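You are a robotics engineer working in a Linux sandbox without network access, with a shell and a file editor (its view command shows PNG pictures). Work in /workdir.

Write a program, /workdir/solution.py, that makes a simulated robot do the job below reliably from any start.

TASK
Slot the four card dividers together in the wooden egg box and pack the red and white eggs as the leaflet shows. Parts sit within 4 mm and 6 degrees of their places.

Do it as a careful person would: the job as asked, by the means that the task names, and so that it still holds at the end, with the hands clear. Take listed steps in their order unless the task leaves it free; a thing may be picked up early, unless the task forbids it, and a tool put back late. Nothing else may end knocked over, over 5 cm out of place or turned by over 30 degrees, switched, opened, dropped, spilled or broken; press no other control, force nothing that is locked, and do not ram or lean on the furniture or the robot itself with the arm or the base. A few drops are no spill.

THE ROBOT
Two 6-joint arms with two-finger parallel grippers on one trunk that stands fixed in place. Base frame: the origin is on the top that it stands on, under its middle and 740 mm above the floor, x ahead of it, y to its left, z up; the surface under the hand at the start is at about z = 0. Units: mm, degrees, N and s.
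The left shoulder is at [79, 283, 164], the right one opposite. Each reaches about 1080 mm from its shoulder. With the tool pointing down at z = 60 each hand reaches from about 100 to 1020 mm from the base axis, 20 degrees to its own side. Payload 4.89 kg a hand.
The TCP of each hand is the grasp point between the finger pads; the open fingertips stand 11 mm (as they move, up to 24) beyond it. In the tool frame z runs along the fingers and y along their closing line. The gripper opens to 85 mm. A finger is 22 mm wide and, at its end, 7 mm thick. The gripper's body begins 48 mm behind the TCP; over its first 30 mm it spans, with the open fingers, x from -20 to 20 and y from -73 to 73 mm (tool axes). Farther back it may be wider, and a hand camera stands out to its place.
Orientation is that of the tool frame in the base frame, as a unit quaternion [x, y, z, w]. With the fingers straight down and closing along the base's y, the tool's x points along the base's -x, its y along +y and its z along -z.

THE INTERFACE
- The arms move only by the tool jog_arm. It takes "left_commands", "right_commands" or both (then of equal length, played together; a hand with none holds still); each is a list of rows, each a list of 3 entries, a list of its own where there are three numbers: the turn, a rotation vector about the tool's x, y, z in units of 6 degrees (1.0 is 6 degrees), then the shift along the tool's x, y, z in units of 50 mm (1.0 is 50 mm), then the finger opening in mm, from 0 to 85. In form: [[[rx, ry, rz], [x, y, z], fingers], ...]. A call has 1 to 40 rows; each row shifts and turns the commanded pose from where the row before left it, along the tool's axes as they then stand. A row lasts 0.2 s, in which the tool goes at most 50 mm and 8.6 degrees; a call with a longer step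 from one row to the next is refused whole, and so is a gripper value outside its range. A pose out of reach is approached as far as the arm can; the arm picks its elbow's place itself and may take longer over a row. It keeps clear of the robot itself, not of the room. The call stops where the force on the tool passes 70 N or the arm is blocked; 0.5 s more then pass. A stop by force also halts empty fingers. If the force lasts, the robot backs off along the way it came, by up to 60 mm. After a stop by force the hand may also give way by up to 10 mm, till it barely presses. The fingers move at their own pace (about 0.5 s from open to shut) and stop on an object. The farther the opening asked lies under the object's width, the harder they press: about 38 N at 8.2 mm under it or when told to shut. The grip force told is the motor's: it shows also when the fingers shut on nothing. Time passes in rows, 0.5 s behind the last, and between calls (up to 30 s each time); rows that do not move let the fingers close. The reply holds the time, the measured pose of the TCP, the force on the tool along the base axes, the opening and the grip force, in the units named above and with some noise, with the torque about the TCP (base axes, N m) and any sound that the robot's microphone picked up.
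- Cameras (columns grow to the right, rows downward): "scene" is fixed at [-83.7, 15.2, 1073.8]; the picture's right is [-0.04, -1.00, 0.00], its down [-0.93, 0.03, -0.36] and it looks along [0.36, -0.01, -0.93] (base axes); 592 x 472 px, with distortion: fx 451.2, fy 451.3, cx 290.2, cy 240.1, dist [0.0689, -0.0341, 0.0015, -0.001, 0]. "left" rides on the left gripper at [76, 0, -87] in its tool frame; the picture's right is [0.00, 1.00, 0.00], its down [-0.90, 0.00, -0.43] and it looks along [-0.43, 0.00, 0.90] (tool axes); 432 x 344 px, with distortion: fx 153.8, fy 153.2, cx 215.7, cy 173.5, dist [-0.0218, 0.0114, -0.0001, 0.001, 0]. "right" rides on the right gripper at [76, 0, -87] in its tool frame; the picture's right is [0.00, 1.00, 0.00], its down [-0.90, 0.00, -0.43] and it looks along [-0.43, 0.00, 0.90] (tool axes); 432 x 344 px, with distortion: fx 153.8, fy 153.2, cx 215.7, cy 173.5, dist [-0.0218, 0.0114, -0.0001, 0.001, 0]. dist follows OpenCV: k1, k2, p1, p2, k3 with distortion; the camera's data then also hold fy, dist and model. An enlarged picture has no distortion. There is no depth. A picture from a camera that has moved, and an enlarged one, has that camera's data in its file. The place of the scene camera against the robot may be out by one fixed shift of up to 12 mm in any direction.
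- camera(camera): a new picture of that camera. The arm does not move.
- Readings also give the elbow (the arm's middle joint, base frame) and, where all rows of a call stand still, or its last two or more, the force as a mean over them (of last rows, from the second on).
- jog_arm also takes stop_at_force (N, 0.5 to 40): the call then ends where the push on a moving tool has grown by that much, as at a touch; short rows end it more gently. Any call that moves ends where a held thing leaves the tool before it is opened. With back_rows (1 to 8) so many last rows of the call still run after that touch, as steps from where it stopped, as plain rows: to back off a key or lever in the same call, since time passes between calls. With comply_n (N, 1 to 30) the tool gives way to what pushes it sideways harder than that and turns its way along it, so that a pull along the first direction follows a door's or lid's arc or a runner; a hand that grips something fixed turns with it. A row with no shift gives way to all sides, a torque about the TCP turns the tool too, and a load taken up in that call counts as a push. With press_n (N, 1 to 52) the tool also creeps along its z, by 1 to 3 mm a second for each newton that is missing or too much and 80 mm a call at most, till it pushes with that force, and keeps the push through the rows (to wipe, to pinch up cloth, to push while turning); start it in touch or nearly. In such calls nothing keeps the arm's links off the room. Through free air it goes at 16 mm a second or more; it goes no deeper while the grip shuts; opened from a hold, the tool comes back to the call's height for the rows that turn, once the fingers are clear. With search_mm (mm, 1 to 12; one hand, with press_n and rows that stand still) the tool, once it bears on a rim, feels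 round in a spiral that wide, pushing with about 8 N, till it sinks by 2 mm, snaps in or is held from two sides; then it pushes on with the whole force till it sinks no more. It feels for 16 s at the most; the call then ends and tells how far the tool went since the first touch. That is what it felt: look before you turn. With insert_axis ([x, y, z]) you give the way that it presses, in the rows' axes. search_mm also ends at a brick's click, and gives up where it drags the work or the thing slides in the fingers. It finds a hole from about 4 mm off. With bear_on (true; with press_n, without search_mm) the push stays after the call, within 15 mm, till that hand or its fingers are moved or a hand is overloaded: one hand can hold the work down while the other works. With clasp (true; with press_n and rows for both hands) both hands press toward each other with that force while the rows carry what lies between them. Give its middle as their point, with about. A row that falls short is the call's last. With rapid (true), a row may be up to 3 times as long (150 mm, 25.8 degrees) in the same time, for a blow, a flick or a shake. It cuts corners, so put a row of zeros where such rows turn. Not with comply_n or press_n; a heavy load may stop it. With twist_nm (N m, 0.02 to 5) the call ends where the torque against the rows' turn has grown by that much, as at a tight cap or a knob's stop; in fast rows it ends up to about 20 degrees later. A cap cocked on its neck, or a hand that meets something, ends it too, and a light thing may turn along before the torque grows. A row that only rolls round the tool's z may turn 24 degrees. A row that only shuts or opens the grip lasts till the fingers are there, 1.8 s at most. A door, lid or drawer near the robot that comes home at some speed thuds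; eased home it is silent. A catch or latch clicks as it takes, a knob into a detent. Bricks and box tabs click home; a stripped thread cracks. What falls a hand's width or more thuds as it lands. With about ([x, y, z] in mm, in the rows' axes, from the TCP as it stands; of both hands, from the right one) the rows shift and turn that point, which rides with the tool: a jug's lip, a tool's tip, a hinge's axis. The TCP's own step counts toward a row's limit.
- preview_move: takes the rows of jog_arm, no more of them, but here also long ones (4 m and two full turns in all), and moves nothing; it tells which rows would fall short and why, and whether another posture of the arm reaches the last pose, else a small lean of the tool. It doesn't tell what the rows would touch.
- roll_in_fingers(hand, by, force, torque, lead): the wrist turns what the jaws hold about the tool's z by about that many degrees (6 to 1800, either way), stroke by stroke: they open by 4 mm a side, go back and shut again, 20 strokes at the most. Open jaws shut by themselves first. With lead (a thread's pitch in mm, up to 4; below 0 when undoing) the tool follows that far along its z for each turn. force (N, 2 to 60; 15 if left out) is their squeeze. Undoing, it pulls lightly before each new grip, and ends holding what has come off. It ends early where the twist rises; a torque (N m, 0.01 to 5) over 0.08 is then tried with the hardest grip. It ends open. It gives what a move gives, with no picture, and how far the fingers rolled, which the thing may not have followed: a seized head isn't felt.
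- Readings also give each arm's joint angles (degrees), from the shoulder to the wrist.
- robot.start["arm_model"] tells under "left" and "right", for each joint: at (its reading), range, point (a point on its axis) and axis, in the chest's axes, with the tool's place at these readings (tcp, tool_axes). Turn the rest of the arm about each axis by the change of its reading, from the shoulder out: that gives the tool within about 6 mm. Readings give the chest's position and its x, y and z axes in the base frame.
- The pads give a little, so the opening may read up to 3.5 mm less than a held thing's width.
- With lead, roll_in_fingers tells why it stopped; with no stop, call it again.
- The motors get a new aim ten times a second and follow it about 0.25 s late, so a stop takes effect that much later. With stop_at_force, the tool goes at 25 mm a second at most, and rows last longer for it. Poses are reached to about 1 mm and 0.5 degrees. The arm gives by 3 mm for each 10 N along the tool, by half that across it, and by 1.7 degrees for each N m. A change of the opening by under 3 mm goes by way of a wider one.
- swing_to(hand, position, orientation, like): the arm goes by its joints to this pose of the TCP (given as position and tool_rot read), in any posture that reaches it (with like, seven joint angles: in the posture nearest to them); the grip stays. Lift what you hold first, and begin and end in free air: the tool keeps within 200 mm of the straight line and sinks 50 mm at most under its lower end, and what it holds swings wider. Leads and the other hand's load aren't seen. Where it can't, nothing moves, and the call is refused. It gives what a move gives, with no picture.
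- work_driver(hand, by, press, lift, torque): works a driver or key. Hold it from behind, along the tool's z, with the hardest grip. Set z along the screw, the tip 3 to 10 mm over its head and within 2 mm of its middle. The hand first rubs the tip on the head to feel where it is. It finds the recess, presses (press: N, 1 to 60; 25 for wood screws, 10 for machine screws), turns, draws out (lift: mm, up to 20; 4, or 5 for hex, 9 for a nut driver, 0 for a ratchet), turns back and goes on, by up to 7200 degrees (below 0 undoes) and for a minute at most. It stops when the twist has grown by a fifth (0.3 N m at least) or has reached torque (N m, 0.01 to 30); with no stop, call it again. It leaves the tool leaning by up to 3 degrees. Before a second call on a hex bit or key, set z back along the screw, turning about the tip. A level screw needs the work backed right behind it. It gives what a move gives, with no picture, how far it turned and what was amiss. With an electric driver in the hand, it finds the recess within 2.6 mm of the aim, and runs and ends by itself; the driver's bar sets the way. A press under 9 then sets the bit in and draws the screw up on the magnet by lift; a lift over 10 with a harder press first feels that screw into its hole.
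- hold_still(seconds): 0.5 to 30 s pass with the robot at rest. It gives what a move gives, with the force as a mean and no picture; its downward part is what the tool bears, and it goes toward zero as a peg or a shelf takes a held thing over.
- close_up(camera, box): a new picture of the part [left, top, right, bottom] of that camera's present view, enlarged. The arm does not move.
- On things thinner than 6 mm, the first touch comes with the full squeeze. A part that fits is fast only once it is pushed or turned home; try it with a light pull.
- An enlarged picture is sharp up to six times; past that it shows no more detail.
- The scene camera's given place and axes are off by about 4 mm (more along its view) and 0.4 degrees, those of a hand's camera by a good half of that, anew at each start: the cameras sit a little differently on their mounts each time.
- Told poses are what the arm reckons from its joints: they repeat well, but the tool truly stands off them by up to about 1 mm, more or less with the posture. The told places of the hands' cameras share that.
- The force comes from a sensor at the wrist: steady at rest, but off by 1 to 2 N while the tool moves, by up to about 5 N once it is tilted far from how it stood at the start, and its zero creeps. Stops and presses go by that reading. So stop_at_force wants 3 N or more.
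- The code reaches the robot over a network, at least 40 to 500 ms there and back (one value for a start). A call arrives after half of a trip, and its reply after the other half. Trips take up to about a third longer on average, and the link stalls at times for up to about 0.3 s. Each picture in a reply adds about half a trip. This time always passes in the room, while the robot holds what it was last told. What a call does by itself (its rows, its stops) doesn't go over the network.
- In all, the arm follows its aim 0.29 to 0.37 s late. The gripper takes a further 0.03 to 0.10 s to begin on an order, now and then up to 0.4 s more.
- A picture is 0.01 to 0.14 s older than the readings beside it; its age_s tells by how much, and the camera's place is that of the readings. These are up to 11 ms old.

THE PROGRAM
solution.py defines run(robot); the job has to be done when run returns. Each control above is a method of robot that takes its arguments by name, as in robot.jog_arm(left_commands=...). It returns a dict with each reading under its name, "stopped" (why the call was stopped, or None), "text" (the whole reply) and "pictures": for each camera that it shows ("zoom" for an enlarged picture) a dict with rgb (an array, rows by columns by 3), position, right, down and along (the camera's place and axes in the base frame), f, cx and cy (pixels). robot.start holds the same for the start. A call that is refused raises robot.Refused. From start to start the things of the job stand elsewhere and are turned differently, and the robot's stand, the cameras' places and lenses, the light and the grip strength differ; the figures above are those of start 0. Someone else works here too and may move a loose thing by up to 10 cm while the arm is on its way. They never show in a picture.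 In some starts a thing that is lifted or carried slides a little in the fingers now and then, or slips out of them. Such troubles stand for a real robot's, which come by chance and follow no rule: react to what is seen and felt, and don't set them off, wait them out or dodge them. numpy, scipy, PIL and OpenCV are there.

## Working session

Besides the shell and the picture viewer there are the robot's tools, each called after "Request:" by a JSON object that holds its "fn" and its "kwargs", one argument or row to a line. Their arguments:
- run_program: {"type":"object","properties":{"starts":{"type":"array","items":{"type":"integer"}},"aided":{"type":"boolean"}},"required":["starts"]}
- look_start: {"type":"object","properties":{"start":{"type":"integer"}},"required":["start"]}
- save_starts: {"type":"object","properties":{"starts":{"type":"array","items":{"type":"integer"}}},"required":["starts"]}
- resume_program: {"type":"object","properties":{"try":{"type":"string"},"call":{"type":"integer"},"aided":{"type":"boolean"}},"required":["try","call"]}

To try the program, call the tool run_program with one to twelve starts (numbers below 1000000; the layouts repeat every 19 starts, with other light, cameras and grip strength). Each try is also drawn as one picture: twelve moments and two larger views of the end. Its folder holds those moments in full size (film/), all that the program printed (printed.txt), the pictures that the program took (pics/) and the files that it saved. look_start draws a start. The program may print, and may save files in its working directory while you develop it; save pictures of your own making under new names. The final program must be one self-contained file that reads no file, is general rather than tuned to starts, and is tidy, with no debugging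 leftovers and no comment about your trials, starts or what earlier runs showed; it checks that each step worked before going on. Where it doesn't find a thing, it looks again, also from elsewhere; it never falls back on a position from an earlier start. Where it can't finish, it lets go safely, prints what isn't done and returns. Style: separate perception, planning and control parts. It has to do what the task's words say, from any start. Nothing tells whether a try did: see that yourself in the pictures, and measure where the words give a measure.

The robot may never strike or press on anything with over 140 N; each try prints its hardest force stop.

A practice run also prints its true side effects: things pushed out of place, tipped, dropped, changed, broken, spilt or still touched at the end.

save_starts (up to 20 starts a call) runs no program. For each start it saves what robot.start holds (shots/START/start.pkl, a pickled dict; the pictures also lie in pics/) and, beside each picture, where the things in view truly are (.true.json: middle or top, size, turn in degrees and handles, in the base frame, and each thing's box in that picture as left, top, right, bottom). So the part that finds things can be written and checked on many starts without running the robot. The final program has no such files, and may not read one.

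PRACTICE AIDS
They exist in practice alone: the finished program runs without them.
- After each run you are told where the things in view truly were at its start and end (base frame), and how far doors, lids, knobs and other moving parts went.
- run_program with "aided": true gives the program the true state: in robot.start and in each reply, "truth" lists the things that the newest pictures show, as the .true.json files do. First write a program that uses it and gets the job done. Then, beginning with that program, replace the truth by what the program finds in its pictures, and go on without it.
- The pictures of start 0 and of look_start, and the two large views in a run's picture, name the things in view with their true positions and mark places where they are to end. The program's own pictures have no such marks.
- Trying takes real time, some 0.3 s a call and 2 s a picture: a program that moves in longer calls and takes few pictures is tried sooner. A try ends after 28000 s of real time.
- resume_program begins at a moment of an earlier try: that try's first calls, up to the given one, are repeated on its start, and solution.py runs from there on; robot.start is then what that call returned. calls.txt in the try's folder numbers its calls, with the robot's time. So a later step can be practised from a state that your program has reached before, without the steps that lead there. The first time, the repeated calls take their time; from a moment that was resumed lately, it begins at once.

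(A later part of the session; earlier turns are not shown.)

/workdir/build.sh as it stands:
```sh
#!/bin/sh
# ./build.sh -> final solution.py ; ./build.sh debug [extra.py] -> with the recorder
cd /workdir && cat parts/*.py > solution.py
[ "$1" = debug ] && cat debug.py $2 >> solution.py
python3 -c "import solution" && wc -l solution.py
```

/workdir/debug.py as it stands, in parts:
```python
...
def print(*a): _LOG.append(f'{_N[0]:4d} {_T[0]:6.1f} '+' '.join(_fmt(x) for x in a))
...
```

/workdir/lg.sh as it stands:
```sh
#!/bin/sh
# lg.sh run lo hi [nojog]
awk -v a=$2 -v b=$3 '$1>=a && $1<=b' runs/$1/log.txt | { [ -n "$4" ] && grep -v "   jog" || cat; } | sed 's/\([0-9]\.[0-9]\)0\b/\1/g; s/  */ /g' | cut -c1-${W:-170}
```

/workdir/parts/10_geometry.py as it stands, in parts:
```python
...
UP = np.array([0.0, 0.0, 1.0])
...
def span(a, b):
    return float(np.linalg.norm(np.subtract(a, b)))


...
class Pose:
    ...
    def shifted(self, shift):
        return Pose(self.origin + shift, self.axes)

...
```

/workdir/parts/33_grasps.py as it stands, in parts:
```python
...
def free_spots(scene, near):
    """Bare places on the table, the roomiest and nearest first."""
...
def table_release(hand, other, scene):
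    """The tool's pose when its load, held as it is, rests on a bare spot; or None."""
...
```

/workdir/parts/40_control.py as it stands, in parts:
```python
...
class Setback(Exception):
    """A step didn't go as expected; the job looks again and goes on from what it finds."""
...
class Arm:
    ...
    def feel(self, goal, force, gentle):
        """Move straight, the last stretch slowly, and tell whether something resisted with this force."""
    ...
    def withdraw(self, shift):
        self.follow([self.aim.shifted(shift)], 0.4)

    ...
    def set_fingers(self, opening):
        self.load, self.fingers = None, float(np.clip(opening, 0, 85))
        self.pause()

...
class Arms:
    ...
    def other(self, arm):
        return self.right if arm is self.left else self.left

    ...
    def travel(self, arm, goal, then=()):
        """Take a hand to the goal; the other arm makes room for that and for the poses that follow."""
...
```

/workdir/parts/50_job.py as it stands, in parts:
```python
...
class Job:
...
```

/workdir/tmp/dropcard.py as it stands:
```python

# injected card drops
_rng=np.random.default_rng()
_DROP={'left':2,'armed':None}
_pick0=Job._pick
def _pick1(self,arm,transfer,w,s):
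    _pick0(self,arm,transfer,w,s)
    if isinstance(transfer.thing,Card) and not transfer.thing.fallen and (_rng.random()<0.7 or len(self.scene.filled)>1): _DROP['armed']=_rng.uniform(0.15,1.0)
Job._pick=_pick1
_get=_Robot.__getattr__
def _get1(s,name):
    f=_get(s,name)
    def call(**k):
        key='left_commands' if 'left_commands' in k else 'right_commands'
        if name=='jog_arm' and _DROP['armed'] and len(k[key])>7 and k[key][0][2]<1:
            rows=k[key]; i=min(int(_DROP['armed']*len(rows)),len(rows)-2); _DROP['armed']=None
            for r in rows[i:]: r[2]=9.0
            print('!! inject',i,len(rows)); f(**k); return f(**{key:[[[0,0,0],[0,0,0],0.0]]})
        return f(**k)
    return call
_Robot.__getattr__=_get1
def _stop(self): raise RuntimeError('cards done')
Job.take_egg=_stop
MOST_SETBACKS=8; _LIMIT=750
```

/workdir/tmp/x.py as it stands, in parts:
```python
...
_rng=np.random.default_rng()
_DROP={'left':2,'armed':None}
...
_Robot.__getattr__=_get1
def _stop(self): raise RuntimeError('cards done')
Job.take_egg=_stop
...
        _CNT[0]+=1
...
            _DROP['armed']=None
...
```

```bash
cd /workdir && cat > tmp/flatcard.py <<'EOF'

# lay cards flat on the table, or drop them
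_pick2=Job._pick
_CNT=[0]
def _pick3(self,arm,transfer,w,s):
    _pick2(self,arm,transfer,w,s)
    if isinstance(transfer.thing,Card) and not transfer.thing.fallen:
        _CNT[0]+=1
        if _CNT[0]%2:
            _DROP['armed']=None
            spots=free_spots(self.scene,arm.pose.origin); _rng.shuffle(spots)
            fs=globals()['free_spots']; globals()['free_spots']=lambda *a:sorted(spots,key=lambda s:span(s,arm.pose.origin)>260)
            release=table_release(arm.hand,self.arms.other(arm).hand,self.scene); globals()['free_spots']=fs
            self.arms.travel(arm,release.shifted(UP*80),[release]); arm.feel(release,3.5,5.); arm.set_fingers(16)
            if _rng.random()<0.8: arm.withdraw(arm.pose.axes[:,1]*22*_rng.choice([-1,1])+UP*8)
            arm.withdraw(UP*60); print('!! laid',release); raise Setback('laid')
Job._pick=_pick3
_tb.format_exc=lambda f=_tb.format_exc: f()[-12:-1] if 'cards done' in f() else f()
MOST_SETBACKS=12; _LIMIT=1000
EOF
cat tmp/dropcard.py tmp/flatcard.py > tmp/x.py; ./build.sh debug tmp/x.py; cat cl.sh
```

```text
2638 solution.py
#!/bin/sh
W=${W:-190} ./lg.sh $1 ${2:-0} ${3:-9999} n | grep -E "inject|Looking|measure_fallen|refit_fallen|card_drag|next_card|fit_mount|short|CRASH" | sed 's/next_card_transfer/nct/; s/_fallen_card//; s/refit.*=>/refit =>/; s/card<[^>]*>//'
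```

Request:
{"fn": "run_program", "kwargs": {
  "starts": [0,2,9,10,13,15]
}}

```text
start 0: the program ran to its end; ended at 469 s after 336 calls; force stops 0; side effects: none; picture: runs/017_start0/film.png
truly, at the start (base frame, mm): 
truly, at the end (base frame, mm): 
  81  102.8 !! laid <[440.  220.   38.3] y-94.8>
  81  102.8 Looking again: laid.
 133  172.1 !! inject 12 15
 135  177.3 Looking again: the left hand has lost what it held.
 193  261.1 !! laid <[530.  430.   39.3] y-64.6>
 193  261.1 Looking again: laid.
 264  374.5 !! inject 13 19
 266  380.6 Looking again: the left hand has lost what it held.
 336  468.3 !! CRASH  cards done cpu 43 wall 552

start 2: the program ran to its end; ended at 619 s after 481 calls; force stops 0; side effects: none; picture: runs/017_start2/film.png
truly, at the start (base frame, mm): 
truly, at the end (base frame, mm): 
  90  112.8 !! laid <[545.  415.   39.3] y-124.6>
  90  112.8 Looking again: laid.
 127  154.9 Looking again: the fingers closed on nothing.
 206  263.2 !! inject 12 14
 208  268.2 Looking again: the left hand has lost what it held.
 249  321.8 !! laid <[440.  220.   39.5] y-64.6>
 249  321.8 Looking again: laid.
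 286  365.3 Looking again: the fingers closed on nothing.
 481  619.0 !! CRASH  cards done cpu 70 wall 683

start 9: the program ran to its end; ended at 1008 s after 701 calls; force stops 0; side effects: none; picture: runs/017_start9/film.png
truly, at the start (base frame, mm): 
truly, at the end (base frame, mm): wooden egg box middle [285.0, 80.0, 21.0], turned -92.0 degrees; card divider middle [260.0, 80.0, 28.0], turned -92.0 degrees; card divider middle [515.0, 521.0, 2.0], turned -49.0 degrees; card divider middle [312.0, 79.0, 28.0], turned -92.0 degrees; card divider middle [366.0, 318.0, 22.0], turned -85.0 degrees; red salted egg middle [151.0, -116.0, 20.0], turned 114.0 degrees; red salted egg middle [505.0, -247.0, 29.0], turned -7.0 degrees; red salted egg middle [232.0, -342.0, 29.0], turned -125.0 degrees; red salted egg middle [121.0, 73.0, 29.0], turned 14.0 degrees; red salted egg middle [455.0, 102.0, 29.0], turned 84.0 degrees; white boiled egg middle [120.0, -67.0, 29.0], turned 83.0 degrees; white boiled egg middle [420.0, -280.0, 29.0], turned 54.0 degrees; white boiled egg middle [471.0, -117.0, 29.0], turned -7.0 degrees; white boiled egg middle [128.0, -219.0, 29.0], turned -108.0 degrees; divider block middle [303.0, 312.0, 8.0], turned -85.0 degrees; egg leaflet middle [610.0, 162.0, 133.0], turned -88.0 degrees
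  92  130.5 !! laid <[365.  475.   38.8] y-54.5>
  92  130.5 Looking again: laid.
 169  246.6 !! inject 12 14
 171  251.9 Looking again: the left hand has lost what it held.
 230  342.8 !! laid <[365. 475.  39.] y-54.9>
 230  342.8 Looking again: laid.
 270  393.9 Looking again: the fingers closed on nothing.
 701 1007.6 !! CRASH ", line 2226, in survey
    self.find_fallen_card(arm)
    ~~~~~~~~~~~~~~~~~~~~~^^^^^
  File "solution.py", line 2181, in find_fallen_card
    view, seen = self._card_stripe(arm, stripe.origin, 115)
                 ~~~~~~~~~~~~~~~~~^^^^^^^^^^^^^^^^^^^^^^^^^
  File "solution.py", line 2168, in _card_stripe
    view = self.arms.look(arm, np.append(around[:2], 20) + block_corners([-reach, reach], [-reach, reach], [0]))
  File "solution.py", line 1986, in look
    view = arm.look(points)
  File "solution.py", line 1937, in look
    picture = self.robot.close_up(camera=self.side, box=box)["pictures"]["zoom"]
              ~~~~~~~~~~~~~~~~~~~^^^^^^^^^^^^^^^^^^^^^^^^^^^
  File "solution.py", line 2614, in call
    return f(**k)
  File "solution.py", line 2576, in call
    if _T[0]>_LIMIT: raise RuntimeError('too long')
                     ^^^^^^^^^^^^^^^^^^^^^^^^^^^^^^
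RuntimeError: too long

_T[0]>_LIMIT: raise RuntimeError('too long')
                     ^^^^^^^^^^^^^^^^^^^^^^^^^^^^^^
RuntimeError: too long
 cpu 116 wall 1022

start 10: the program ran to its end; ended at 664 s after 599 calls; force stops 0; side effects: none; picture: runs/017_start10/film.png
truly, at the start (base frame, mm): 
truly, at the end (base frame, mm): wooden egg box middle [209.0, -5.0, 21.0], turned 58.0 degrees; card divider middle [187.0, 9.0, 28.0], turned -122.0 degrees; card divider middle [223.0, 17.0, 28.0], turned 148.0 degrees; card divider middle [231.0, -19.0, 28.0], turned -122.0 degrees; card divider middle [195.0, -27.0, 28.0], turned -32.0 degrees; red salted egg middle [281.0, -391.0, 29.0], turned 179.0 degrees; red salted egg middle [192.0, -255.0, 33.0], turned 90.0 degrees; red salted egg middle [87.0, -300.0, 29.0], turned 28.0 degrees; red salted egg middle [262.0, -185.0, 33.0], turned 90.0 degrees; red salted egg middle [401.0, -279.0, 29.0], turned 117.0 degrees; white boiled egg middle [298.0, -281.0, 33.0], turned 167.0 degrees; white boiled egg middle [365.0, -156.0, 33.0], turned 89.0 degrees; white boiled egg middle [106.0, -188.0, 29.0], turned -89.0 degrees; white boiled egg middle [355.0, -358.0, 33.0], turned 126.0 degrees; divider block middle [244.0, 228.0, 8.0], turned -86.0 degrees; egg leaflet middle [559.0, -70.0, 133.0], turned -95.0 degrees
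  92  100.7 !! laid <[410.  370.   38.5] y-56.1>
  92  100.7 Looking again: laid.
 174  205.6 !! inject 3 13
 176  210.2 Looking again: the left hand has lost what it held.
 299  317.7 !! (left hand out of reach, approached as far as the arm can: row 12 (row 12: the arm would meet the robot's body; short by 2.0 mm and)
 388  432.6 !! laid <[425. 310.  39.] y93.9>
 388  432.6 Looking again: laid.
 468  529.7 !! inject 11 23
 599  663.9 !! CRASH  cards done cpu 92 wall 759

start 13: the program ran to its end; ended at 424 s after 353 calls; force stops 0; side effects: none; picture: runs/017_start13/film.png
truly, at the start (base frame, mm): 
truly, at the end (base frame, mm): wooden egg box middle [302.0, 90.0, 21.0], turned -90.0 degrees; card divider middle [276.0, 90.0, 28.0], turned -90.0 degrees; card divider middle [302.0, 64.0, 28.0], turned 180.0 degrees; card divider middle [329.0, 90.0, 28.0], turned -90.0 degrees; card divider middle [302.0, 116.0, 28.0], turned 180.0 degrees; red salted egg middle [131.0, -229.0, 29.0], turned 151.0 degrees; red salted egg middle [112.0, -120.0, 29.0], turned -166.0 degrees; red salted egg middle [119.0, 46.0, 29.0], turned -62.0 degrees; red salted egg middle [312.0, -85.0, 33.0], turned 90.0 degrees; red salted egg middle [369.0, -311.0, 20.0], turned 174.0 degrees; white boiled egg middle [470.0, -219.0, 29.0], turned 143.0 degrees; white boiled egg middle [459.0, -86.0, 29.0], turned -2.0 degrees; white boiled egg middle [347.0, -187.0, 33.0], turned 19.0 degrees; white boiled egg middle [451.0, 42.0, 29.0], turned 161.0 degrees; divider block middle [291.0, 337.0, 8.0], turned -88.0 degrees; egg leaflet middle [611.0, 69.0, 133.0], turned -88.0 degrees
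  89   99.9 !! laid <[470. 430.  39.] y-88.4>
  89   99.9 Looking again: laid.
 145  166.0 !! inject 13 15
 147  171.6 Looking again: the left hand has lost what it held.
 200  232.9 !! laid <[530.  370.   38.2] y-88.1>
 200  232.9 Looking again: laid.
 278  332.4 !! inject 4 18
 280  338.1 Looking again: the left hand has lost what it held.
 353  423.4 !! CRASH  cards done cpu 51 wall 520

start 15: the program ran to its end; ended at 707 s after 419 calls; force stops 0; side effects: none; picture: runs/017_start15/film.png
truly, at the start (base frame, mm): 
truly, at the end (base frame, mm): 
  87  140.8 !! laid <[530.  340.   38.3] y-124.1>
  87  140.8 Looking again: laid.
 167  272.1 !! inject 11 19
 169  279.1 Looking again: the left hand has lost what it held.
 231  390.0 !! laid <[425.  400.   38.8] y-33.9>
 231  390.0 Looking again: laid.
 307  526.6 !! inject 7 15
 309  532.9 Looking again: the left hand has lost what it held.
 419  705.7 !! CRASH  cards done cpu 54 wall 687
```

```bash
cd /workdir && ls && wc -l parts/* && cat cl.sh lg.sh build.sh debug.py
```

```text
a1.py
a2.py
a3.py
base_explore.py
build.sh
cl.sh
debug.py
dev.py
e.py
ed.py
fc.py
lg.sh
mont.py
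parts
pics
runs
shots
solution.py
start0
t1.py
t2.py
t3.py
t4.py
t5.py
t6.py
t_prev.py
tmp
util.py
   237 parts/10_geometry.py
   121 parts/20_view.py
   142 parts/21_box.py
   236 parts/22_cards.py
   206 parts/23_eggs.py
    93 parts/24_room.py
   128 parts/30_arm_model.py
   192 parts/31_scene.py
    98 parts/32_routes.py
   351 parts/33_grasps.py
   194 parts/40_control.py
   524 parts/50_job.py
  2522 total
#!/bin/sh
W=${W:-190} ./lg.sh $1 ${2:-0} ${3:-9999} n | grep -E "inject|Looking|measure_fallen|refit_fallen|card_drag|next_card|fit_mount|short|CRASH" | sed 's/next_card_transfer/nct/; s/_fallen_card//; s/refit.*=>/refit =>/; s/card<[^>]*>//'
#!/bin/sh
# lg.sh run lo hi [nojog]
awk -v a=$2 -v b=$3 '$1>=a && $1<=b' runs/$1/log.txt | { [ -n "$4" ] && grep -v "   jog" || cat; } | sed 's/\([0-9]\.[0-9]\)0\b/\1/g; s/  */ /g' | cut -c1-${W:-170}
#!/bin/sh
# ./build.sh -> final solution.py ; ./build.sh debug [extra.py] -> with the recorder
cd /workdir && cat parts/*.py > solution.py
[ "$1" = debug ] && cat debug.py $2 >> solution.py
python3 -c "import solution" && wc -l solution.py


# ---- development only ----
import pickle as _pk, time as _tm, traceback as _tb, dataclasses as _dc
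np.set_printoptions(precision=1,suppress=True,linewidth=200)
_LOG=[];_REC=[];_T=[0.0];_N=[0];_TRUTH=[None]
_print=print
_LIMIT=1400
def print(*a): _LOG.append(f'{_N[0]:4d} {_T[0]:6.1f} '+' '.join(_fmt(x) for x in a))
def _fmt(x):
    if isinstance(x,Pose): return f'<{x.origin} y{x.yaw:.1f}'+(f' l{lean_of(x):.0f}>' if 1<lean_of(x)<179 else '>')
    if isinstance(x,Egg): return f'{x.colour[0].upper()}{x.centre} t{x.tilt:.0f}'+(f' b{bearing(x.axis):.0f}' if x.tilt>1 else '')
    if isinstance(x,Card): return f'card{_fmt(x.pose)}{"U" if x.slots_up else "D"}'+(f' c{x.centre} pitch{np.degrees(np.arcsin(x.pose.axes[2,0])):.0f} top{angle_between(x.pose.axes[:,2],UP):.0f}' if x.fallen else '')
    if isinstance(x,Transfer): return f'{x.side} {_fmt(x.thing)} g{_fmt(x.grasp)} o{x.opening:.0f} -> {_fmt(x.goal)} c{x.cost:.0f}'
    if isinstance(x,(float,np.floating)): return f'{x:.2f}'
    if isinstance(x,(list,tuple)): return '('+', '.join(map(_fmt,x))+')'
    if isinstance(x,View): return f'pic{x._n}'
    if isinstance(x,Arm): return x.side
    return str(x)
_memo={}
def _enc(x):
    if isinstance(x,View): return dict(_t='View',picture=x._pic,n=x._n,tool=_enc(x.tool),camera=_enc(x.camera),opening=x._opening,truth=x._truth,mask=cv2.imencode('.png',np.isnan(x.logs[...,0]).astype(np.uint8))[1])
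    if isinstance(x,Patch): return dict(_t='Patch',mask=cv2.imencode('.png',x.mask.astype(np.uint8))[1])
    if any(x is g for g in GROOVES): return dict(_t='groove',k=GROOVES.index(x))
    if _dc.is_dataclass(x): return dict(_t=type(x).__name__,**{f.name:_enc(getattr(x,f.name)) for f in _dc.fields(x)})
    if isinstance(x,(list,tuple)): return type(x)(map(_enc,x))
    return x
_vi=View.__init__
def _vinit(self,picture,tool,mount,opening):
    _vi(self,picture,tool,mount,opening); self._n=_N[0]; self._opening=opening; self._truth=_TRUTH[0]
    self._pic={**picture,'rgb':cv2.imencode('.png',np.asarray(picture['rgb'],np.uint8))[1]}
View.__init__=_vinit
def _spy(name,show):
    f=globals().get(name)
    if f is None: return
    def g(*a):
        e=_enc(a); t=_tm.process_time(); r=f(*a); t=_tm.process_time()-t
        _REC.append((name,_N[0],e,_enc(r)))
        if show is not None: print(name,*[a[k] for k in show],'=>',r,*([f'[{t:.1f}s]'] if t>1 else []))
        return r
    globals()[name]=g
for _n,_s in dict(search_box=[],fit_box=[],fit_mount=[2],find_leaflet=[],read_plan=None,find_clutter=None,spot_eggs=None,spot_cards=None,fit_card=[1],notch_contrast=[],held_card=[1],held_egg=[1],measure_egg=[1,2],next_card_transfer=[],next_egg_transfer=[],card_rise=[],egg_release=None,card_release=None,spot_fallen_card=[2],measure_fallen_card=[],refit_fallen_card=[1],card_drag=[],stands_upright=[],table_release=[]).items(): _spy(_n,_s)
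def _note(cls,name):
    f=getattr(cls,name)
    def g(self,*a,**k):
        print('#',name,*a[:2]); return f(self,*a,**k)
    setattr(cls,name,g)
for _n in [n for n in vars(Job) if n[0]!='_' and n not in('step','work','deliver') and callable(vars(Job)[n])]: _note(Job,_n)
for _n in ('survey','calibrate'): _note(Surveyor,_n)
class _Robot:
    def __init__(s,r): s.r=r; s.start=r.start; s.Refused=r.Refused
    def __getattr__(s,name):
        def call(**k):
            if _T[0]>_LIMIT: raise RuntimeError('too long')
            rep=getattr(s.r,name)(**k); _N[0]+=1; _T[0]=rep.get('t',_T[0])
            if name in('camera','close_up'): _TRUTH[0]=rep.get('truth')
            if name=='jog_arm':
                side='left' if 'left_commands' in k else 'right'
                extra=[l[:130] for l in rep['text'].split('\n') if not l.startswith(('left_','right_','t:','pressed','chest','stops so','hardest','head')) and 'joints allow' not in l and 'by as much as was asked' not in l]
                print('   jog',side[0],len(k[side+'_commands']),k.get('stop_at_force',''),rep[side+'_position'],'F',rep[side+'_wrist_force'],'M',rep[side+'_torque'],rep[side+'_opening'],rep[side+'_finger_force'],'STOP' if rep['stopped'] else '')
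                if extra: print('!!',extra)
            if name=='preview_move' and 'every row' not in rep['text']: print('!! preview',rep['text'][:200])
            return rep
        return call
_run=run
MOST_SETBACKS=5
def run(robot):
    t=_tm.process_time(); w=_tm.time()
    try: _run(_Robot(robot))
    except Exception: print('!! CRASH',_tb.format_exc()[-900:])
    open('log.txt','w').write('\n'.join(_LOG)+'\n'); _pk.dump(_REC,open('rec.pkl','wb'))
    for l in [l for l in _LOG if '!!' in l or 'Looking again' in l][:8]: _print(l[:1000 if 'CRASH' in l else 150])
    _print(_LOG[-1][-120:],f'cpu {_tm.process_time()-t:.0f} wall {_tm.time()-w:.0f}')
```

```bash
cd /workdir && cat parts/50_job.py
```

```text
# =============================================================================
# The job: looking
# =============================================================================

LOOKOUTS = [("right", (310.0, -170.0)), ("left", (310.0, 200.0)), ("left", (170.0, -220.0)), ("right", (450.0, -380.0)),
            ("right", (420.0, 0.0)), ("left", (170.0, 0.0)), ("right", (280.0, -560.0)), ("left", (450.0, 340.0))]


class Surveyor:
    """Takes the cameras to where they are needed and keeps the scene up to date."""

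    def __init__(self, arms, scene):
        self.arms, self.scene = arms, scene
        self.table_colours = {}     # by camera

    def go_above(self, arm, target, height, wanted=()):
        poses = viewpoints(arm.hand, np.asarray(target), height, wanted, self.scene)
        pose = next((pose for pose in poses if idle_place(arm.hand, [pose], self.arms.other(arm).hand)), None)
        if pose is None:
            raise Setback(f"the {arm.side} camera can't get above {np.round(target[:2])}")
        self.arms.travel(arm, pose)

    def lookouts(self):
        """Take the hands to one place after another, high over the table."""
        for side, (x, y) in LOOKOUTS:
            arm = self.arms[side]
            ahead = Pose(np.array([x + 30, y, SURVEY_HEIGHT]), pointing_down(0))
            try:
                if arm.hand.slack([ahead])[0] > 5:
                    self.arms.travel(arm, ahead)
                else:
                    self.go_above(arm, (x, y), SURVEY_HEIGHT)
            except Setback:
                continue
            yield arm, self.arms.look(arm)

    def find_leaflet_and_box(self):
        scene, views, box = self.scene, [], None
        for arm in self.arms:
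            if scene.leaflet is None and arm.pose.origin[2] < SURVEY_HEIGHT - 5:
                arm.follow([arm.pose.shifted(UP * (SURVEY_HEIGHT - arm.pose.origin[2]))])
        for arm, view in self.lookouts():
            views.append(view)
            self.table_colours.setdefault(arm.side, view.table_colour())
            box = search_box(view, view.tool.origin, 330) or box
            if len(views) < 2:
                continue
            scene.leaflet = find_leaflet(views) or scene.leaflet
            if scene.leaflet is not None and scene.plan is None:
                corners = block_corners(*([middle - 75, middle + 75] for middle in PLAN_MIDDLE), [0])
                for reader in (self.arms.other(arm), arm):
                    scene.plan = scene.plan or read_plan(
                        self.arms.look(reader, sheet_frame(scene.leaflet).to_world(corners)), scene.leaflet)
            if box is not None and scene.plan is not None:
                scene.box = along_grain(self.arms.look(arm, rim_corners(box, 15)), box)
                if abs(wrap(scene.box.yaw)) > 45:
                    scene.plan = {(-left, ahead): colour for (ahead, left), colour in scene.plan.items()}
                return
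        raise Setback("the leaflet or the box wasn't found")

    def calibrate(self, arm):
        """Measure on the box how the camera really sits on the hand."""
        views, boxes = [], []
        for pose in calibration_poses(arm.hand, self.scene):
            self.arms.travel(arm, pose)
            view = self.arms.look(arm, rim_corners(self.scene.box, 15))
            box = fit_box(view, self.scene.box, False, 3.0)
            if box is not None:
                views.append(view)
                boxes.append(box)
        if len(views) >= 4:
            mount, box, misfit = fit_mount(views, boxes, arm.mount)
            if misfit < 0.7:
                arm.mount, self.scene.box = mount, box
                return
        self.scene.box = None
        raise Setback("the box didn't stay put while it was measured")

    def refit_box(self, arm):
        """Measure the box from where the hand is, and give the picture; None if it isn't where it was."""
        scene = self.scene
        view = self.arms.look(arm, rim_corners(scene.box, 15))
        for egg in scene.eggs:
            view.hide_spheres(egg.spheres, 2.0)
        box = fit_box(view, scene.box, len(scene.filled) == len(GROOVES))
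        if box is None:
            return None
        scene.move_box(box)
        return view

    def find_box(self, arm):
        """Search for the box round its last place, from ever higher up."""
        for height in (170.0, 260.0, 400.0):
            self.go_above(arm, self.scene.box.origin, height)
            guess = search_box(self.arms.look(arm), self.scene.box.origin, 0.7 * height)
            if guess is not None and span(guess.origin, self.scene.box.origin) > 8:
                self.scene.move_box(guess)
            self.go_above(arm, self.scene.box.origin, 170.0)
            if self.refit_box(arm):
                return
        raise Setback("the box wasn't found")

    def measure_egg(self, arm, guess):
        """The egg near the guess as it lies now, or None."""
        scene = self.scene
        view = self.arms.look(arm, guess.centre + block_corners(*[[-36, 36]] * 3))
        for egg in scene.eggs:
            if span(view.onto_height(egg.centre, guess.centre[2]), guess.centre) > 28:
                view.hide_spheres(egg.spheres)
        if scene.behind_box(guess.centre, view.camera.origin):
            view.hide(rim_corners(scene.box, 1.5))
        support = scene.support(guess.centre)
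        egg = measure_egg(view, guess, support)
        return measure_egg(view, replace(guess, outlines=()), support) if egg is None and guess.outlines else egg

    def update_egg(self, arm, known):
        egg = self.measure_egg(arm, known)
        self.scene.eggs = [e for e in self.scene.eggs if e is not known and (not egg or span(e.centre, egg.centre) > 30)]
        self.scene.eggs += [egg] if egg else []
        return egg

    def find_egg(self, arm, known):
        """Measure an egg from where the hand is, else from above it; None if it isn't there."""
        egg = self.update_egg(arm, known)
        if egg is None:
            self.scene.eggs.append(known)
            self.go_above(arm, known.centre, 170.0)
            egg = self.update_egg(arm, known)
        return egg

    def update_eggs(self, arm, view):
        """Keep the eggs that show where they were, and measure all else that looks like one."""
        scene = self.scene
        view.hide(leaflet_corners(scene.leaflet))
        spots = spot_eggs(view)

        def matches(spot, egg, tolerance):
            return spot.colour == egg.colour and span(view.onto_height(egg.centre, spot.centre[2]), spot.centre) < tolerance

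        for egg in scene.loose_eggs():
            if view.share_seen(egg.centre, 25) > 0.8 and not any(matches(spot, egg, 7) for spot in spots):
                self.update_egg(arm, egg)
        for spot in spots:
            if not any(matches(spot, egg, 25) for egg in scene.eggs):
                self.update_egg(arm, spot)

    def _without_known_cards(self, view):
        view.hide(leaflet_corners(self.scene.leaflet))
        for card in self.scene.all_cards():
            view.hide(card.corners)
        return view

    def find_racked_cards(self, arm, view):
        scene = self.scene
        guesses = spot_cards(self._without_known_cards(view), view.tool.origin, 270)
        guesses = side_by_side([pose for pose in guesses if not scene.in_box(pose.origin)
                                and min(scene.tray.distance(pose.origin), scene.cloth.distance(pose.origin)) > 15])
        if not guesses:
            return
        self.go_above(arm, np.mean([pose.origin for pose in guesses], axis=0), 170.0)
        for guess in guesses[:len(scene.missing_cards())]:
            view = self.arms.look(arm, guess.to_world(block_corners([-100, 100], [-25, 25], [0])))
            pose = fit_card(view, guess)
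            if pose is not None and stands_upright(view, pose):
                scene.cards.append(Card(pose, notch_contrast(view, pose) > 0.25))
                if all(span(slot.origin, pose.origin) > 15 for slot in scene.rack):
                    scene.rack.append(pose)

    def _card_stripe(self, arm, around, reach):
        view = self.arms.look(arm, np.append(around[:2], 20) + block_corners([-reach, reach], [-reach, reach], [0]))
        return view, spot_fallen_card(self._without_known_cards(view), around, reach, self.table_colours[arm.side])

    def find_fallen_card(self, arm):
        """Look for a card that lies anywhere and anyhow, and measure it from both sides."""
        scene = self.scene
        places = [(slot.origin, 200) for slot in [scene.box] + scene.rack[:1]] + [(arm.pose.origin, 380)]
        stripe = next(filter(None, (self._card_stripe(arm, *place)[1] for place in places)), None)
        if stripe is None:
            return
        sightings = []
        for aside in (85, -85, 0):
            self.go_above(arm, stripe.to_world([0, aside, 0]), 170.0, stripe.to_world([[-90, 0, 0], [90, 0, 0]]))
            view, seen = self._card_stripe(arm, stripe.origin, 115)
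            if seen is not None:
                sightings.append((view, seen))
        if len(sightings) < 2:
            return
        card = measure_fallen_card(*zip(*sightings), self.table_colours[arm.side], scene.missing_cards()[0])
        if card is not None and scene.groove_of(card):
            scene.filled.append(scene.groove_of(card))
        elif card is not None:
            scene.cards.append(card)

    def refit_card(self, arm, card):
        """The card's pose as the hand sees it before it takes it, or None."""
        view = self.arms.look(arm, card.pose.to_world(block_corners([-97, 97], [-15, 15], [0])))
        if not card.fallen:
            return fit_card(view, card.pose)
        for other in self.scene.without(card).all_cards():
            view.hide(other.corners)
        return refit_fallen_card(view, card, self.table_colours[arm.side])

    def look_into_box(self, arm):
        """Measure the box with its dividers, and all the eggs in it, from close by."""
        scene = self.scene
        self.go_above(arm, scene.box.origin, 220.0)
        if not self.refit_box(arm):
            self.find_box(arm)
        for egg in [egg for egg in scene.eggs if scene.in_box(egg.centre)]:
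            self.update_egg(arm, egg)
        if scene.eggs_missing():
            self.update_eggs(arm, self.arms.look(arm))

    def survey(self):
        """Look over the table, from more places while something is missing."""
        scene = self.scene
        for count, (arm, view) in enumerate(self.lookouts()):
            box = search_box(view, scene.box.origin, 150)
            if box is not None and span(box.origin, scene.box.origin) > 8:
                scene.move_box(box)
            if count == 0:
                scene.tray, scene.cloth = map(Patch, find_clutter(view, scene.leaflet, scene.box))
            self.update_eggs(arm, view)
            try:
                if count and scene.missing_cards() and not scene.cards:
                    self.find_racked_cards(arm, view)
                if count and scene.missing_cards():
                    self.find_fallen_card(arm)
                if count % 3 == 0 and scene.eggs_missing() and len(scene.filled) == len(GROOVES):
                    self.look_into_box(arm)
            except Setback:
                continue
            if not scene.missing_cards() and not scene.eggs_missing():
                return


# =============================================================================
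# The job: handling
# =============================================================================

MOST_STEPS, MOST_SETBACKS = 160, 20
SLOT_NUDGES = [(0, 0, 0), (1, 0, 0), (-1, 0, 0), (0, 0.8, 0), (0, -0.8, 0),     # along the card, across it, turn
               (0, 0, 0.7), (0, 0, -0.7), (2, 0, 0), (-2, 0, 0), (0, 1.6, 0), (0, -1.6, 0)]


class Job:
    def __init__(self, robot):
        self.scene = Scene()
        self.arms = Arms(robot, self.scene)
        self.surveyor = Surveyor(self.arms, self.scene)
        self.transfer = None        # the one under way
        self.attempts = 0           # at putting its load where it belongs
        self.surveyed = False

    def work(self):
        """Take step after step, and tell whether the job got done."""
        setbacks = 0
        for _ in range(MOST_STEPS):
            try:
                if self.step():
                    return True
            except Setback as setback:
                print(f"Looking again: {setback}.")
                setbacks, self.surveyed = setbacks + 1, False
                if setbacks == MOST_SETBACKS:
                    break
        return False

    def step(self):
        scene = self.scene
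        loaded = next((arm for arm in self.arms if arm.load is not None), None)
        uncalibrated = next((arm for arm in self.arms if arm.mount is arm.told_mount), None)
        if scene.box is None:
            self.surveyor.find_leaflet_and_box()
        elif uncalibrated:
            self.surveyor.calibrate(uncalibrated)
        elif loaded:
            self.deliver(loaded)
        elif not self.surveyed:
            self.surveyor.survey()
            self.surveyed = True
        elif len(scene.filled) < len(GROOVES):
            self.take_card()
        elif scene.open_cells():
            self.take_egg()
        else:
            self.surveyor.look_into_box(self.arms[self.transfer.side])
            return not scene.open_cells()
        return False

    def deliver(self, arm):
        self.attempts += 1
        if self.attempts > (2 if isinstance(arm.load, Egg) else 3):
            self.scene.failed.append(self.transfer.grasp)
            self.put_aside(arm)
        elif isinstance(arm.load, Egg):
            self.set_egg_down(arm)
        elif self.transfer.by_edges:
            self.pass_card(arm)
        else:
            self.slot_card(arm)

    def _hover(self, transfer):
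        arm = self.arms[transfer.side]
        arm.fingers = transfer.opening
        self.arms.travel(arm, transfer.grasp.backed(HOVER), [transfer.grasp, transfer.grasp.shifted(UP * 95)])
        return arm

    def _grasp(self, arm, transfer, width, squeeze):
        """Go in from the hover and close; back out if the thing isn't held then."""
        hover = transfer.grasp.backed(HOVER - 10)
        arm.follow([hover])
        if transfer.by_edges:
            if arm.feel(transfer.grasp.backed(-4.5), 3.5, 12.0):
                arm.withdraw(-0.4 * arm.pose.axes[:, 2])
            blocked = transfer.grasp.to_local(arm.pose.origin)[2] < -5
        else:
            blocked = arm.feel(transfer.grasp, 6.0, 0.0)
        if blocked or not arm.grip(transfer.thing, width, squeeze):
            self.scene.failed.append(transfer.grasp)
            arm.set_fingers(transfer.opening)
            arm.withdraw(hover.origin - arm.pose.origin)
            raise Setback("the fingers met something" if blocked else "the fingers closed on nothing")
        self.transfer, self.attempts = transfer, 0

    def _pick(self, arm, transfer, width, squeeze):
        self.scene.remove(transfer.thing)
        self._grasp(arm, transfer, width, squeeze)
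        arm.withdraw(UP * 15)

    def take_card(self):
        scene = self.scene
        transfer = next_card_transfer((self.arms.left.hand, self.arms.right.hand), scene)
        if transfer is None:
            self.drag_card()
            return
        arm, known = self._hover(transfer), transfer.thing
        pose = self.surveyor.refit_card(arm, known)
        if pose is None:
            scene.cards = [card for card in scene.cards if card.fallen != known.fallen]
            raise Setback("a card isn't where it was")
        scene.remove(known)
        transfer = replace(transfer, thing=replace(known, pose=pose), grasp=pose @ known.pose.inverse() @ transfer.grasp)
        self._pick(arm, transfer, *((CARD_HEIGHT, EDGE_SQUEEZE) if transfer.by_edges else (CARD_THICKNESS,) * 2))

    def drag_card(self):
        """Slide a fallen card with the fingertips to where they can get round it."""
        for card, arm in itertools.product([card for card in self.scene.cards if card.fallen], self.arms):
            drag = card_drag(arm.hand, card, self.arms.other(arm).hand, self.scene)
            if drag is not None:
                pose, shift = drag
                arm.fingers = 0.0
                self.arms.travel(arm, pose.shifted(UP * 30), [pose, pose.shifted(shift)])
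                self.scene.remove(card)
                self.surveyed = False
                if arm.feel(pose.shifted(-UP * 14), 4.0, 22.0):
                    arm.drag(shift, 4.0)
                arm.withdraw(UP * 50)
                return
        self.scene.cards = []
        raise Setback("no card is there that can be taken")

    def pass_card(self, giver):
        """Let the other hand take a card that is held by its edges."""
        taker, groove = self.arms.other(giver), self.transfer.goal
        poses = meeting_poses(giver.hand, taker.hand, groove, self.scene)
        if poses is None:
            raise Setback("the hands have no room to meet")
        offer, grasp = poses
        self.arms.travel(giver, offer)
        taker.fingers = CARD_OPENING
        if not self.arms.go(taker, grasp.backed(MEETING_GAP)):
            raise Setback("the hands have no way to meet")
        try:
            taker.follow([grasp.backed(HOVER)])
            giver.pause()
            card = giver.load.moved(giver.pose)
            pose = card_line(taker.look(card.corners), card.pose, 7.0) or card.pose
            grasp = pose @ (offer @ giver.load.pose).inverse() @ grasp
            transfer = Transfer(taker.side, replace(card, pose=pose), grasp, CARD_OPENING, groove, 0.0)
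            self._grasp(taker, transfer, CARD_THICKNESS, CARD_THICKNESS)
        except Setback:
            taker.follow([grasp.backed(MEETING_GAP)])
            raise
        giver.set_fingers(CARD_HEIGHT + 14)
        giver.follow([offer.backed(MEETING_GAP)])

    def _above_release(self, arm, plan_release, height):
        """Bring the load over its place in the box, measured anew, and give the pose to let go at."""
        for just_found in (False, True):
            release, _ = plan_release(arm.hand, self.transfer.goal, self.arms.other(arm).hand, self.scene)
            if release is None:
                break
            self.arms.travel(arm, release.shifted(UP * height), [release])
            box = self.scene.box
            if self.surveyor.refit_box(arm) or just_found:
                return self.scene.box @ box.inverse() @ release
            self.surveyor.find_box(arm)
        raise Setback("the place in the box can't be reached")

    def slot_card(self, arm):
        seat = self._above_release(arm, card_release, 50.0) @ arm.load.pose
        for nudge in SLOT_NUDGES:
            ends = arm.load.pose.to_world([[-CARD_HALF_LENGTH, 0, 0], [CARD_HALF_LENGTH, 0, 0]])
            in_sight = ends[ends[:, 0].argmax()] + [[-28, 0, 0], [28, 0, 0]]
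            arm.load = held_card(arm.look(arm.pose.to_world(in_sight)), arm.load)
            release = seat @ Pose.level(*nudge) @ arm.load.pose.inverse()
            arm.follow([release.shifted(UP * (CARD_HEIGHT + 18))])
            if not arm.feel(release.shifted(UP * (CARD_HEIGHT - 5)), 5.0, 10.0):
                arm.feel(release.shifted(-UP * 3), 9.0, 9.0)
            short = arm.pose.origin[2] - release.origin[2]
            print("short", short, seat.to_local((arm.pose @ arm.load.pose).to_world([[-80, 0, 0], [80, 0, 0]])).ravel())
            if short < 13:
                break
            arm.withdraw(UP * max(50 - short, 5))
        else:
            raise Setback("the card doesn't enter its grooves")
        arm.set_fingers(16.0)
        arm.withdraw(UP * 40)
        self.check_seat(arm, self.transfer.goal)

    def check_seat(self, arm, groove):
        """See that the card is home, and press it down with the fingertips where it stands proud."""
        scene = self.scene
        for _ in range(4):
            seat = scene.box @ groove
            self.surveyor.go_above(arm, seat.origin + 95 * unit((scene.box.origin - seat.origin) * [1, 1, 0]), 125.0)
            view = self.surveyor.refit_box(arm)
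            if view is None:
                self.surveyor.find_box(arm)
                continue
            seat = scene.box @ groove
            rises = card_rise(view, seat)
            if rises is None:
                break
            if rises.max() < 2.2:
                scene.filled.append(groove)
                return
            arm.fingers = 0.0
            pose = pressing_pose(arm.hand, seat.to_world([50 * np.sign(rises[1] - rises[0]), 0, 0]),
                                 self.arms.other(arm).hand, scene)
            if pose is None:
                break
            self.arms.travel(arm, pose.shifted(UP * 25), [pose])
            arm.feel(pose.shifted(-UP * 3), 10.0, 12.0)
            arm.withdraw(UP * 25)
        raise Setback("the card doesn't sit in its grooves")

    def take_egg(self):
        scene = self.scene
        transfer = next_egg_transfer((self.arms.right.hand, self.arms.left.hand), scene)
        if transfer is None:
            scene.eggs = [egg for egg in scene.eggs if scene.cell_of(egg)]
            raise Setback("no egg is there that can be taken")
        arm = self._hover(transfer)
        egg = self.surveyor.find_egg(arm, transfer.thing)
        if egg is None:
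            raise Setback("an egg isn't where it was")
        adapted = adapted_transfer(transfer, egg, arm.hand, scene)
        if adapted is not None:
            self._hover(transfer)
            self._pick(arm, adapted, egg.width(adapted.grasp.axes[:, 1]), EGG_SQUEEZE)

    def set_egg_down(self, arm):
        scene, goal = self.scene, self.transfer.goal
        in_cell = goal in CELLS
        if in_cell:
            release = self._above_release(arm, egg_release, 65.0)
        else:
            release, _ = egg_release(arm.hand, goal, self.arms.other(arm).hand, scene)
            if release is None:
                raise Setback("the spot for the egg can't be reached")
            self.arms.travel(arm, release.shifted(UP * 80), [release])
        centre = release.to_world(arm.load.centre)
        view = arm.look(arm.pose.to_world(arm.load.centre + block_corners(*[[-30, 30]] * 3)))
        arm.load = held_egg(view, arm.load) or arm.load
        release = release.shifted(centre - release.to_world(arm.load.centre))
        arm.follow([release.shifted(UP * 55)])
        arm.feel(release.shifted(-UP * 5), 3.5, 12.0)
        short = arm.pose.origin[2] - release.origin[2]
        print("short", short)
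        if short > 7:
            scene.failed.append(release)
            arm.withdraw(UP * (70 - short))
            raise Setback("the egg met something on its way down")
        egg = arm.load.moved(arm.pose)
        arm.set_fingers(release_opening(arm.load, in_cell))
        arm.withdraw(-HOVER * arm.pose.axes[:, 2])
        if self.surveyor.find_egg(arm, egg) is None:
            raise Setback("the egg didn't stay where it was put")

    def _let_down(self, arm):
        """Lower the load until it rests on something, and let go."""
        spheres = arm.load.moved(arm.pose).spheres
        arm.feel(arm.aim.shifted(-UP * ((spheres[:, 2] - spheres[:, 3]).min() + 8)), 3.5, 16.0)
        arm.set_fingers(arm.opening + 18)
        arm.withdraw(-HOVER * arm.pose.axes[:, 2])

    def put_aside(self, arm):
        """Set the load down on a bare spot of the table, or where it is if the hand gets to none."""
        release = table_release(arm.hand, self.arms.other(arm).hand, self.scene)
        self.surveyed = False
        try:
            if release is not None:
                self.arms.travel(arm, release.shifted(UP * 80), [release])
        finally:
            if arm.load is not None:
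                self._let_down(arm)

    def clear_away(self):
        """Set down what a hand still holds, and take both hands off the table."""
        for arm in sorted(self.arms, key=lambda arm: arm.load is None):
            for action in [self.put_aside] * (arm.load is not None) + [self.arms.park]:
                try:
                    action(arm)
                except Setback as setback:
                    print(f"While clearing away, {setback}.")


def run(robot):
    job = Job(robot)
    done = job.work()
    job.clear_away()
    print("The dividers are slotted and the eggs packed." if done else f"Not done: {job.scene.left_to_do()}.")
```

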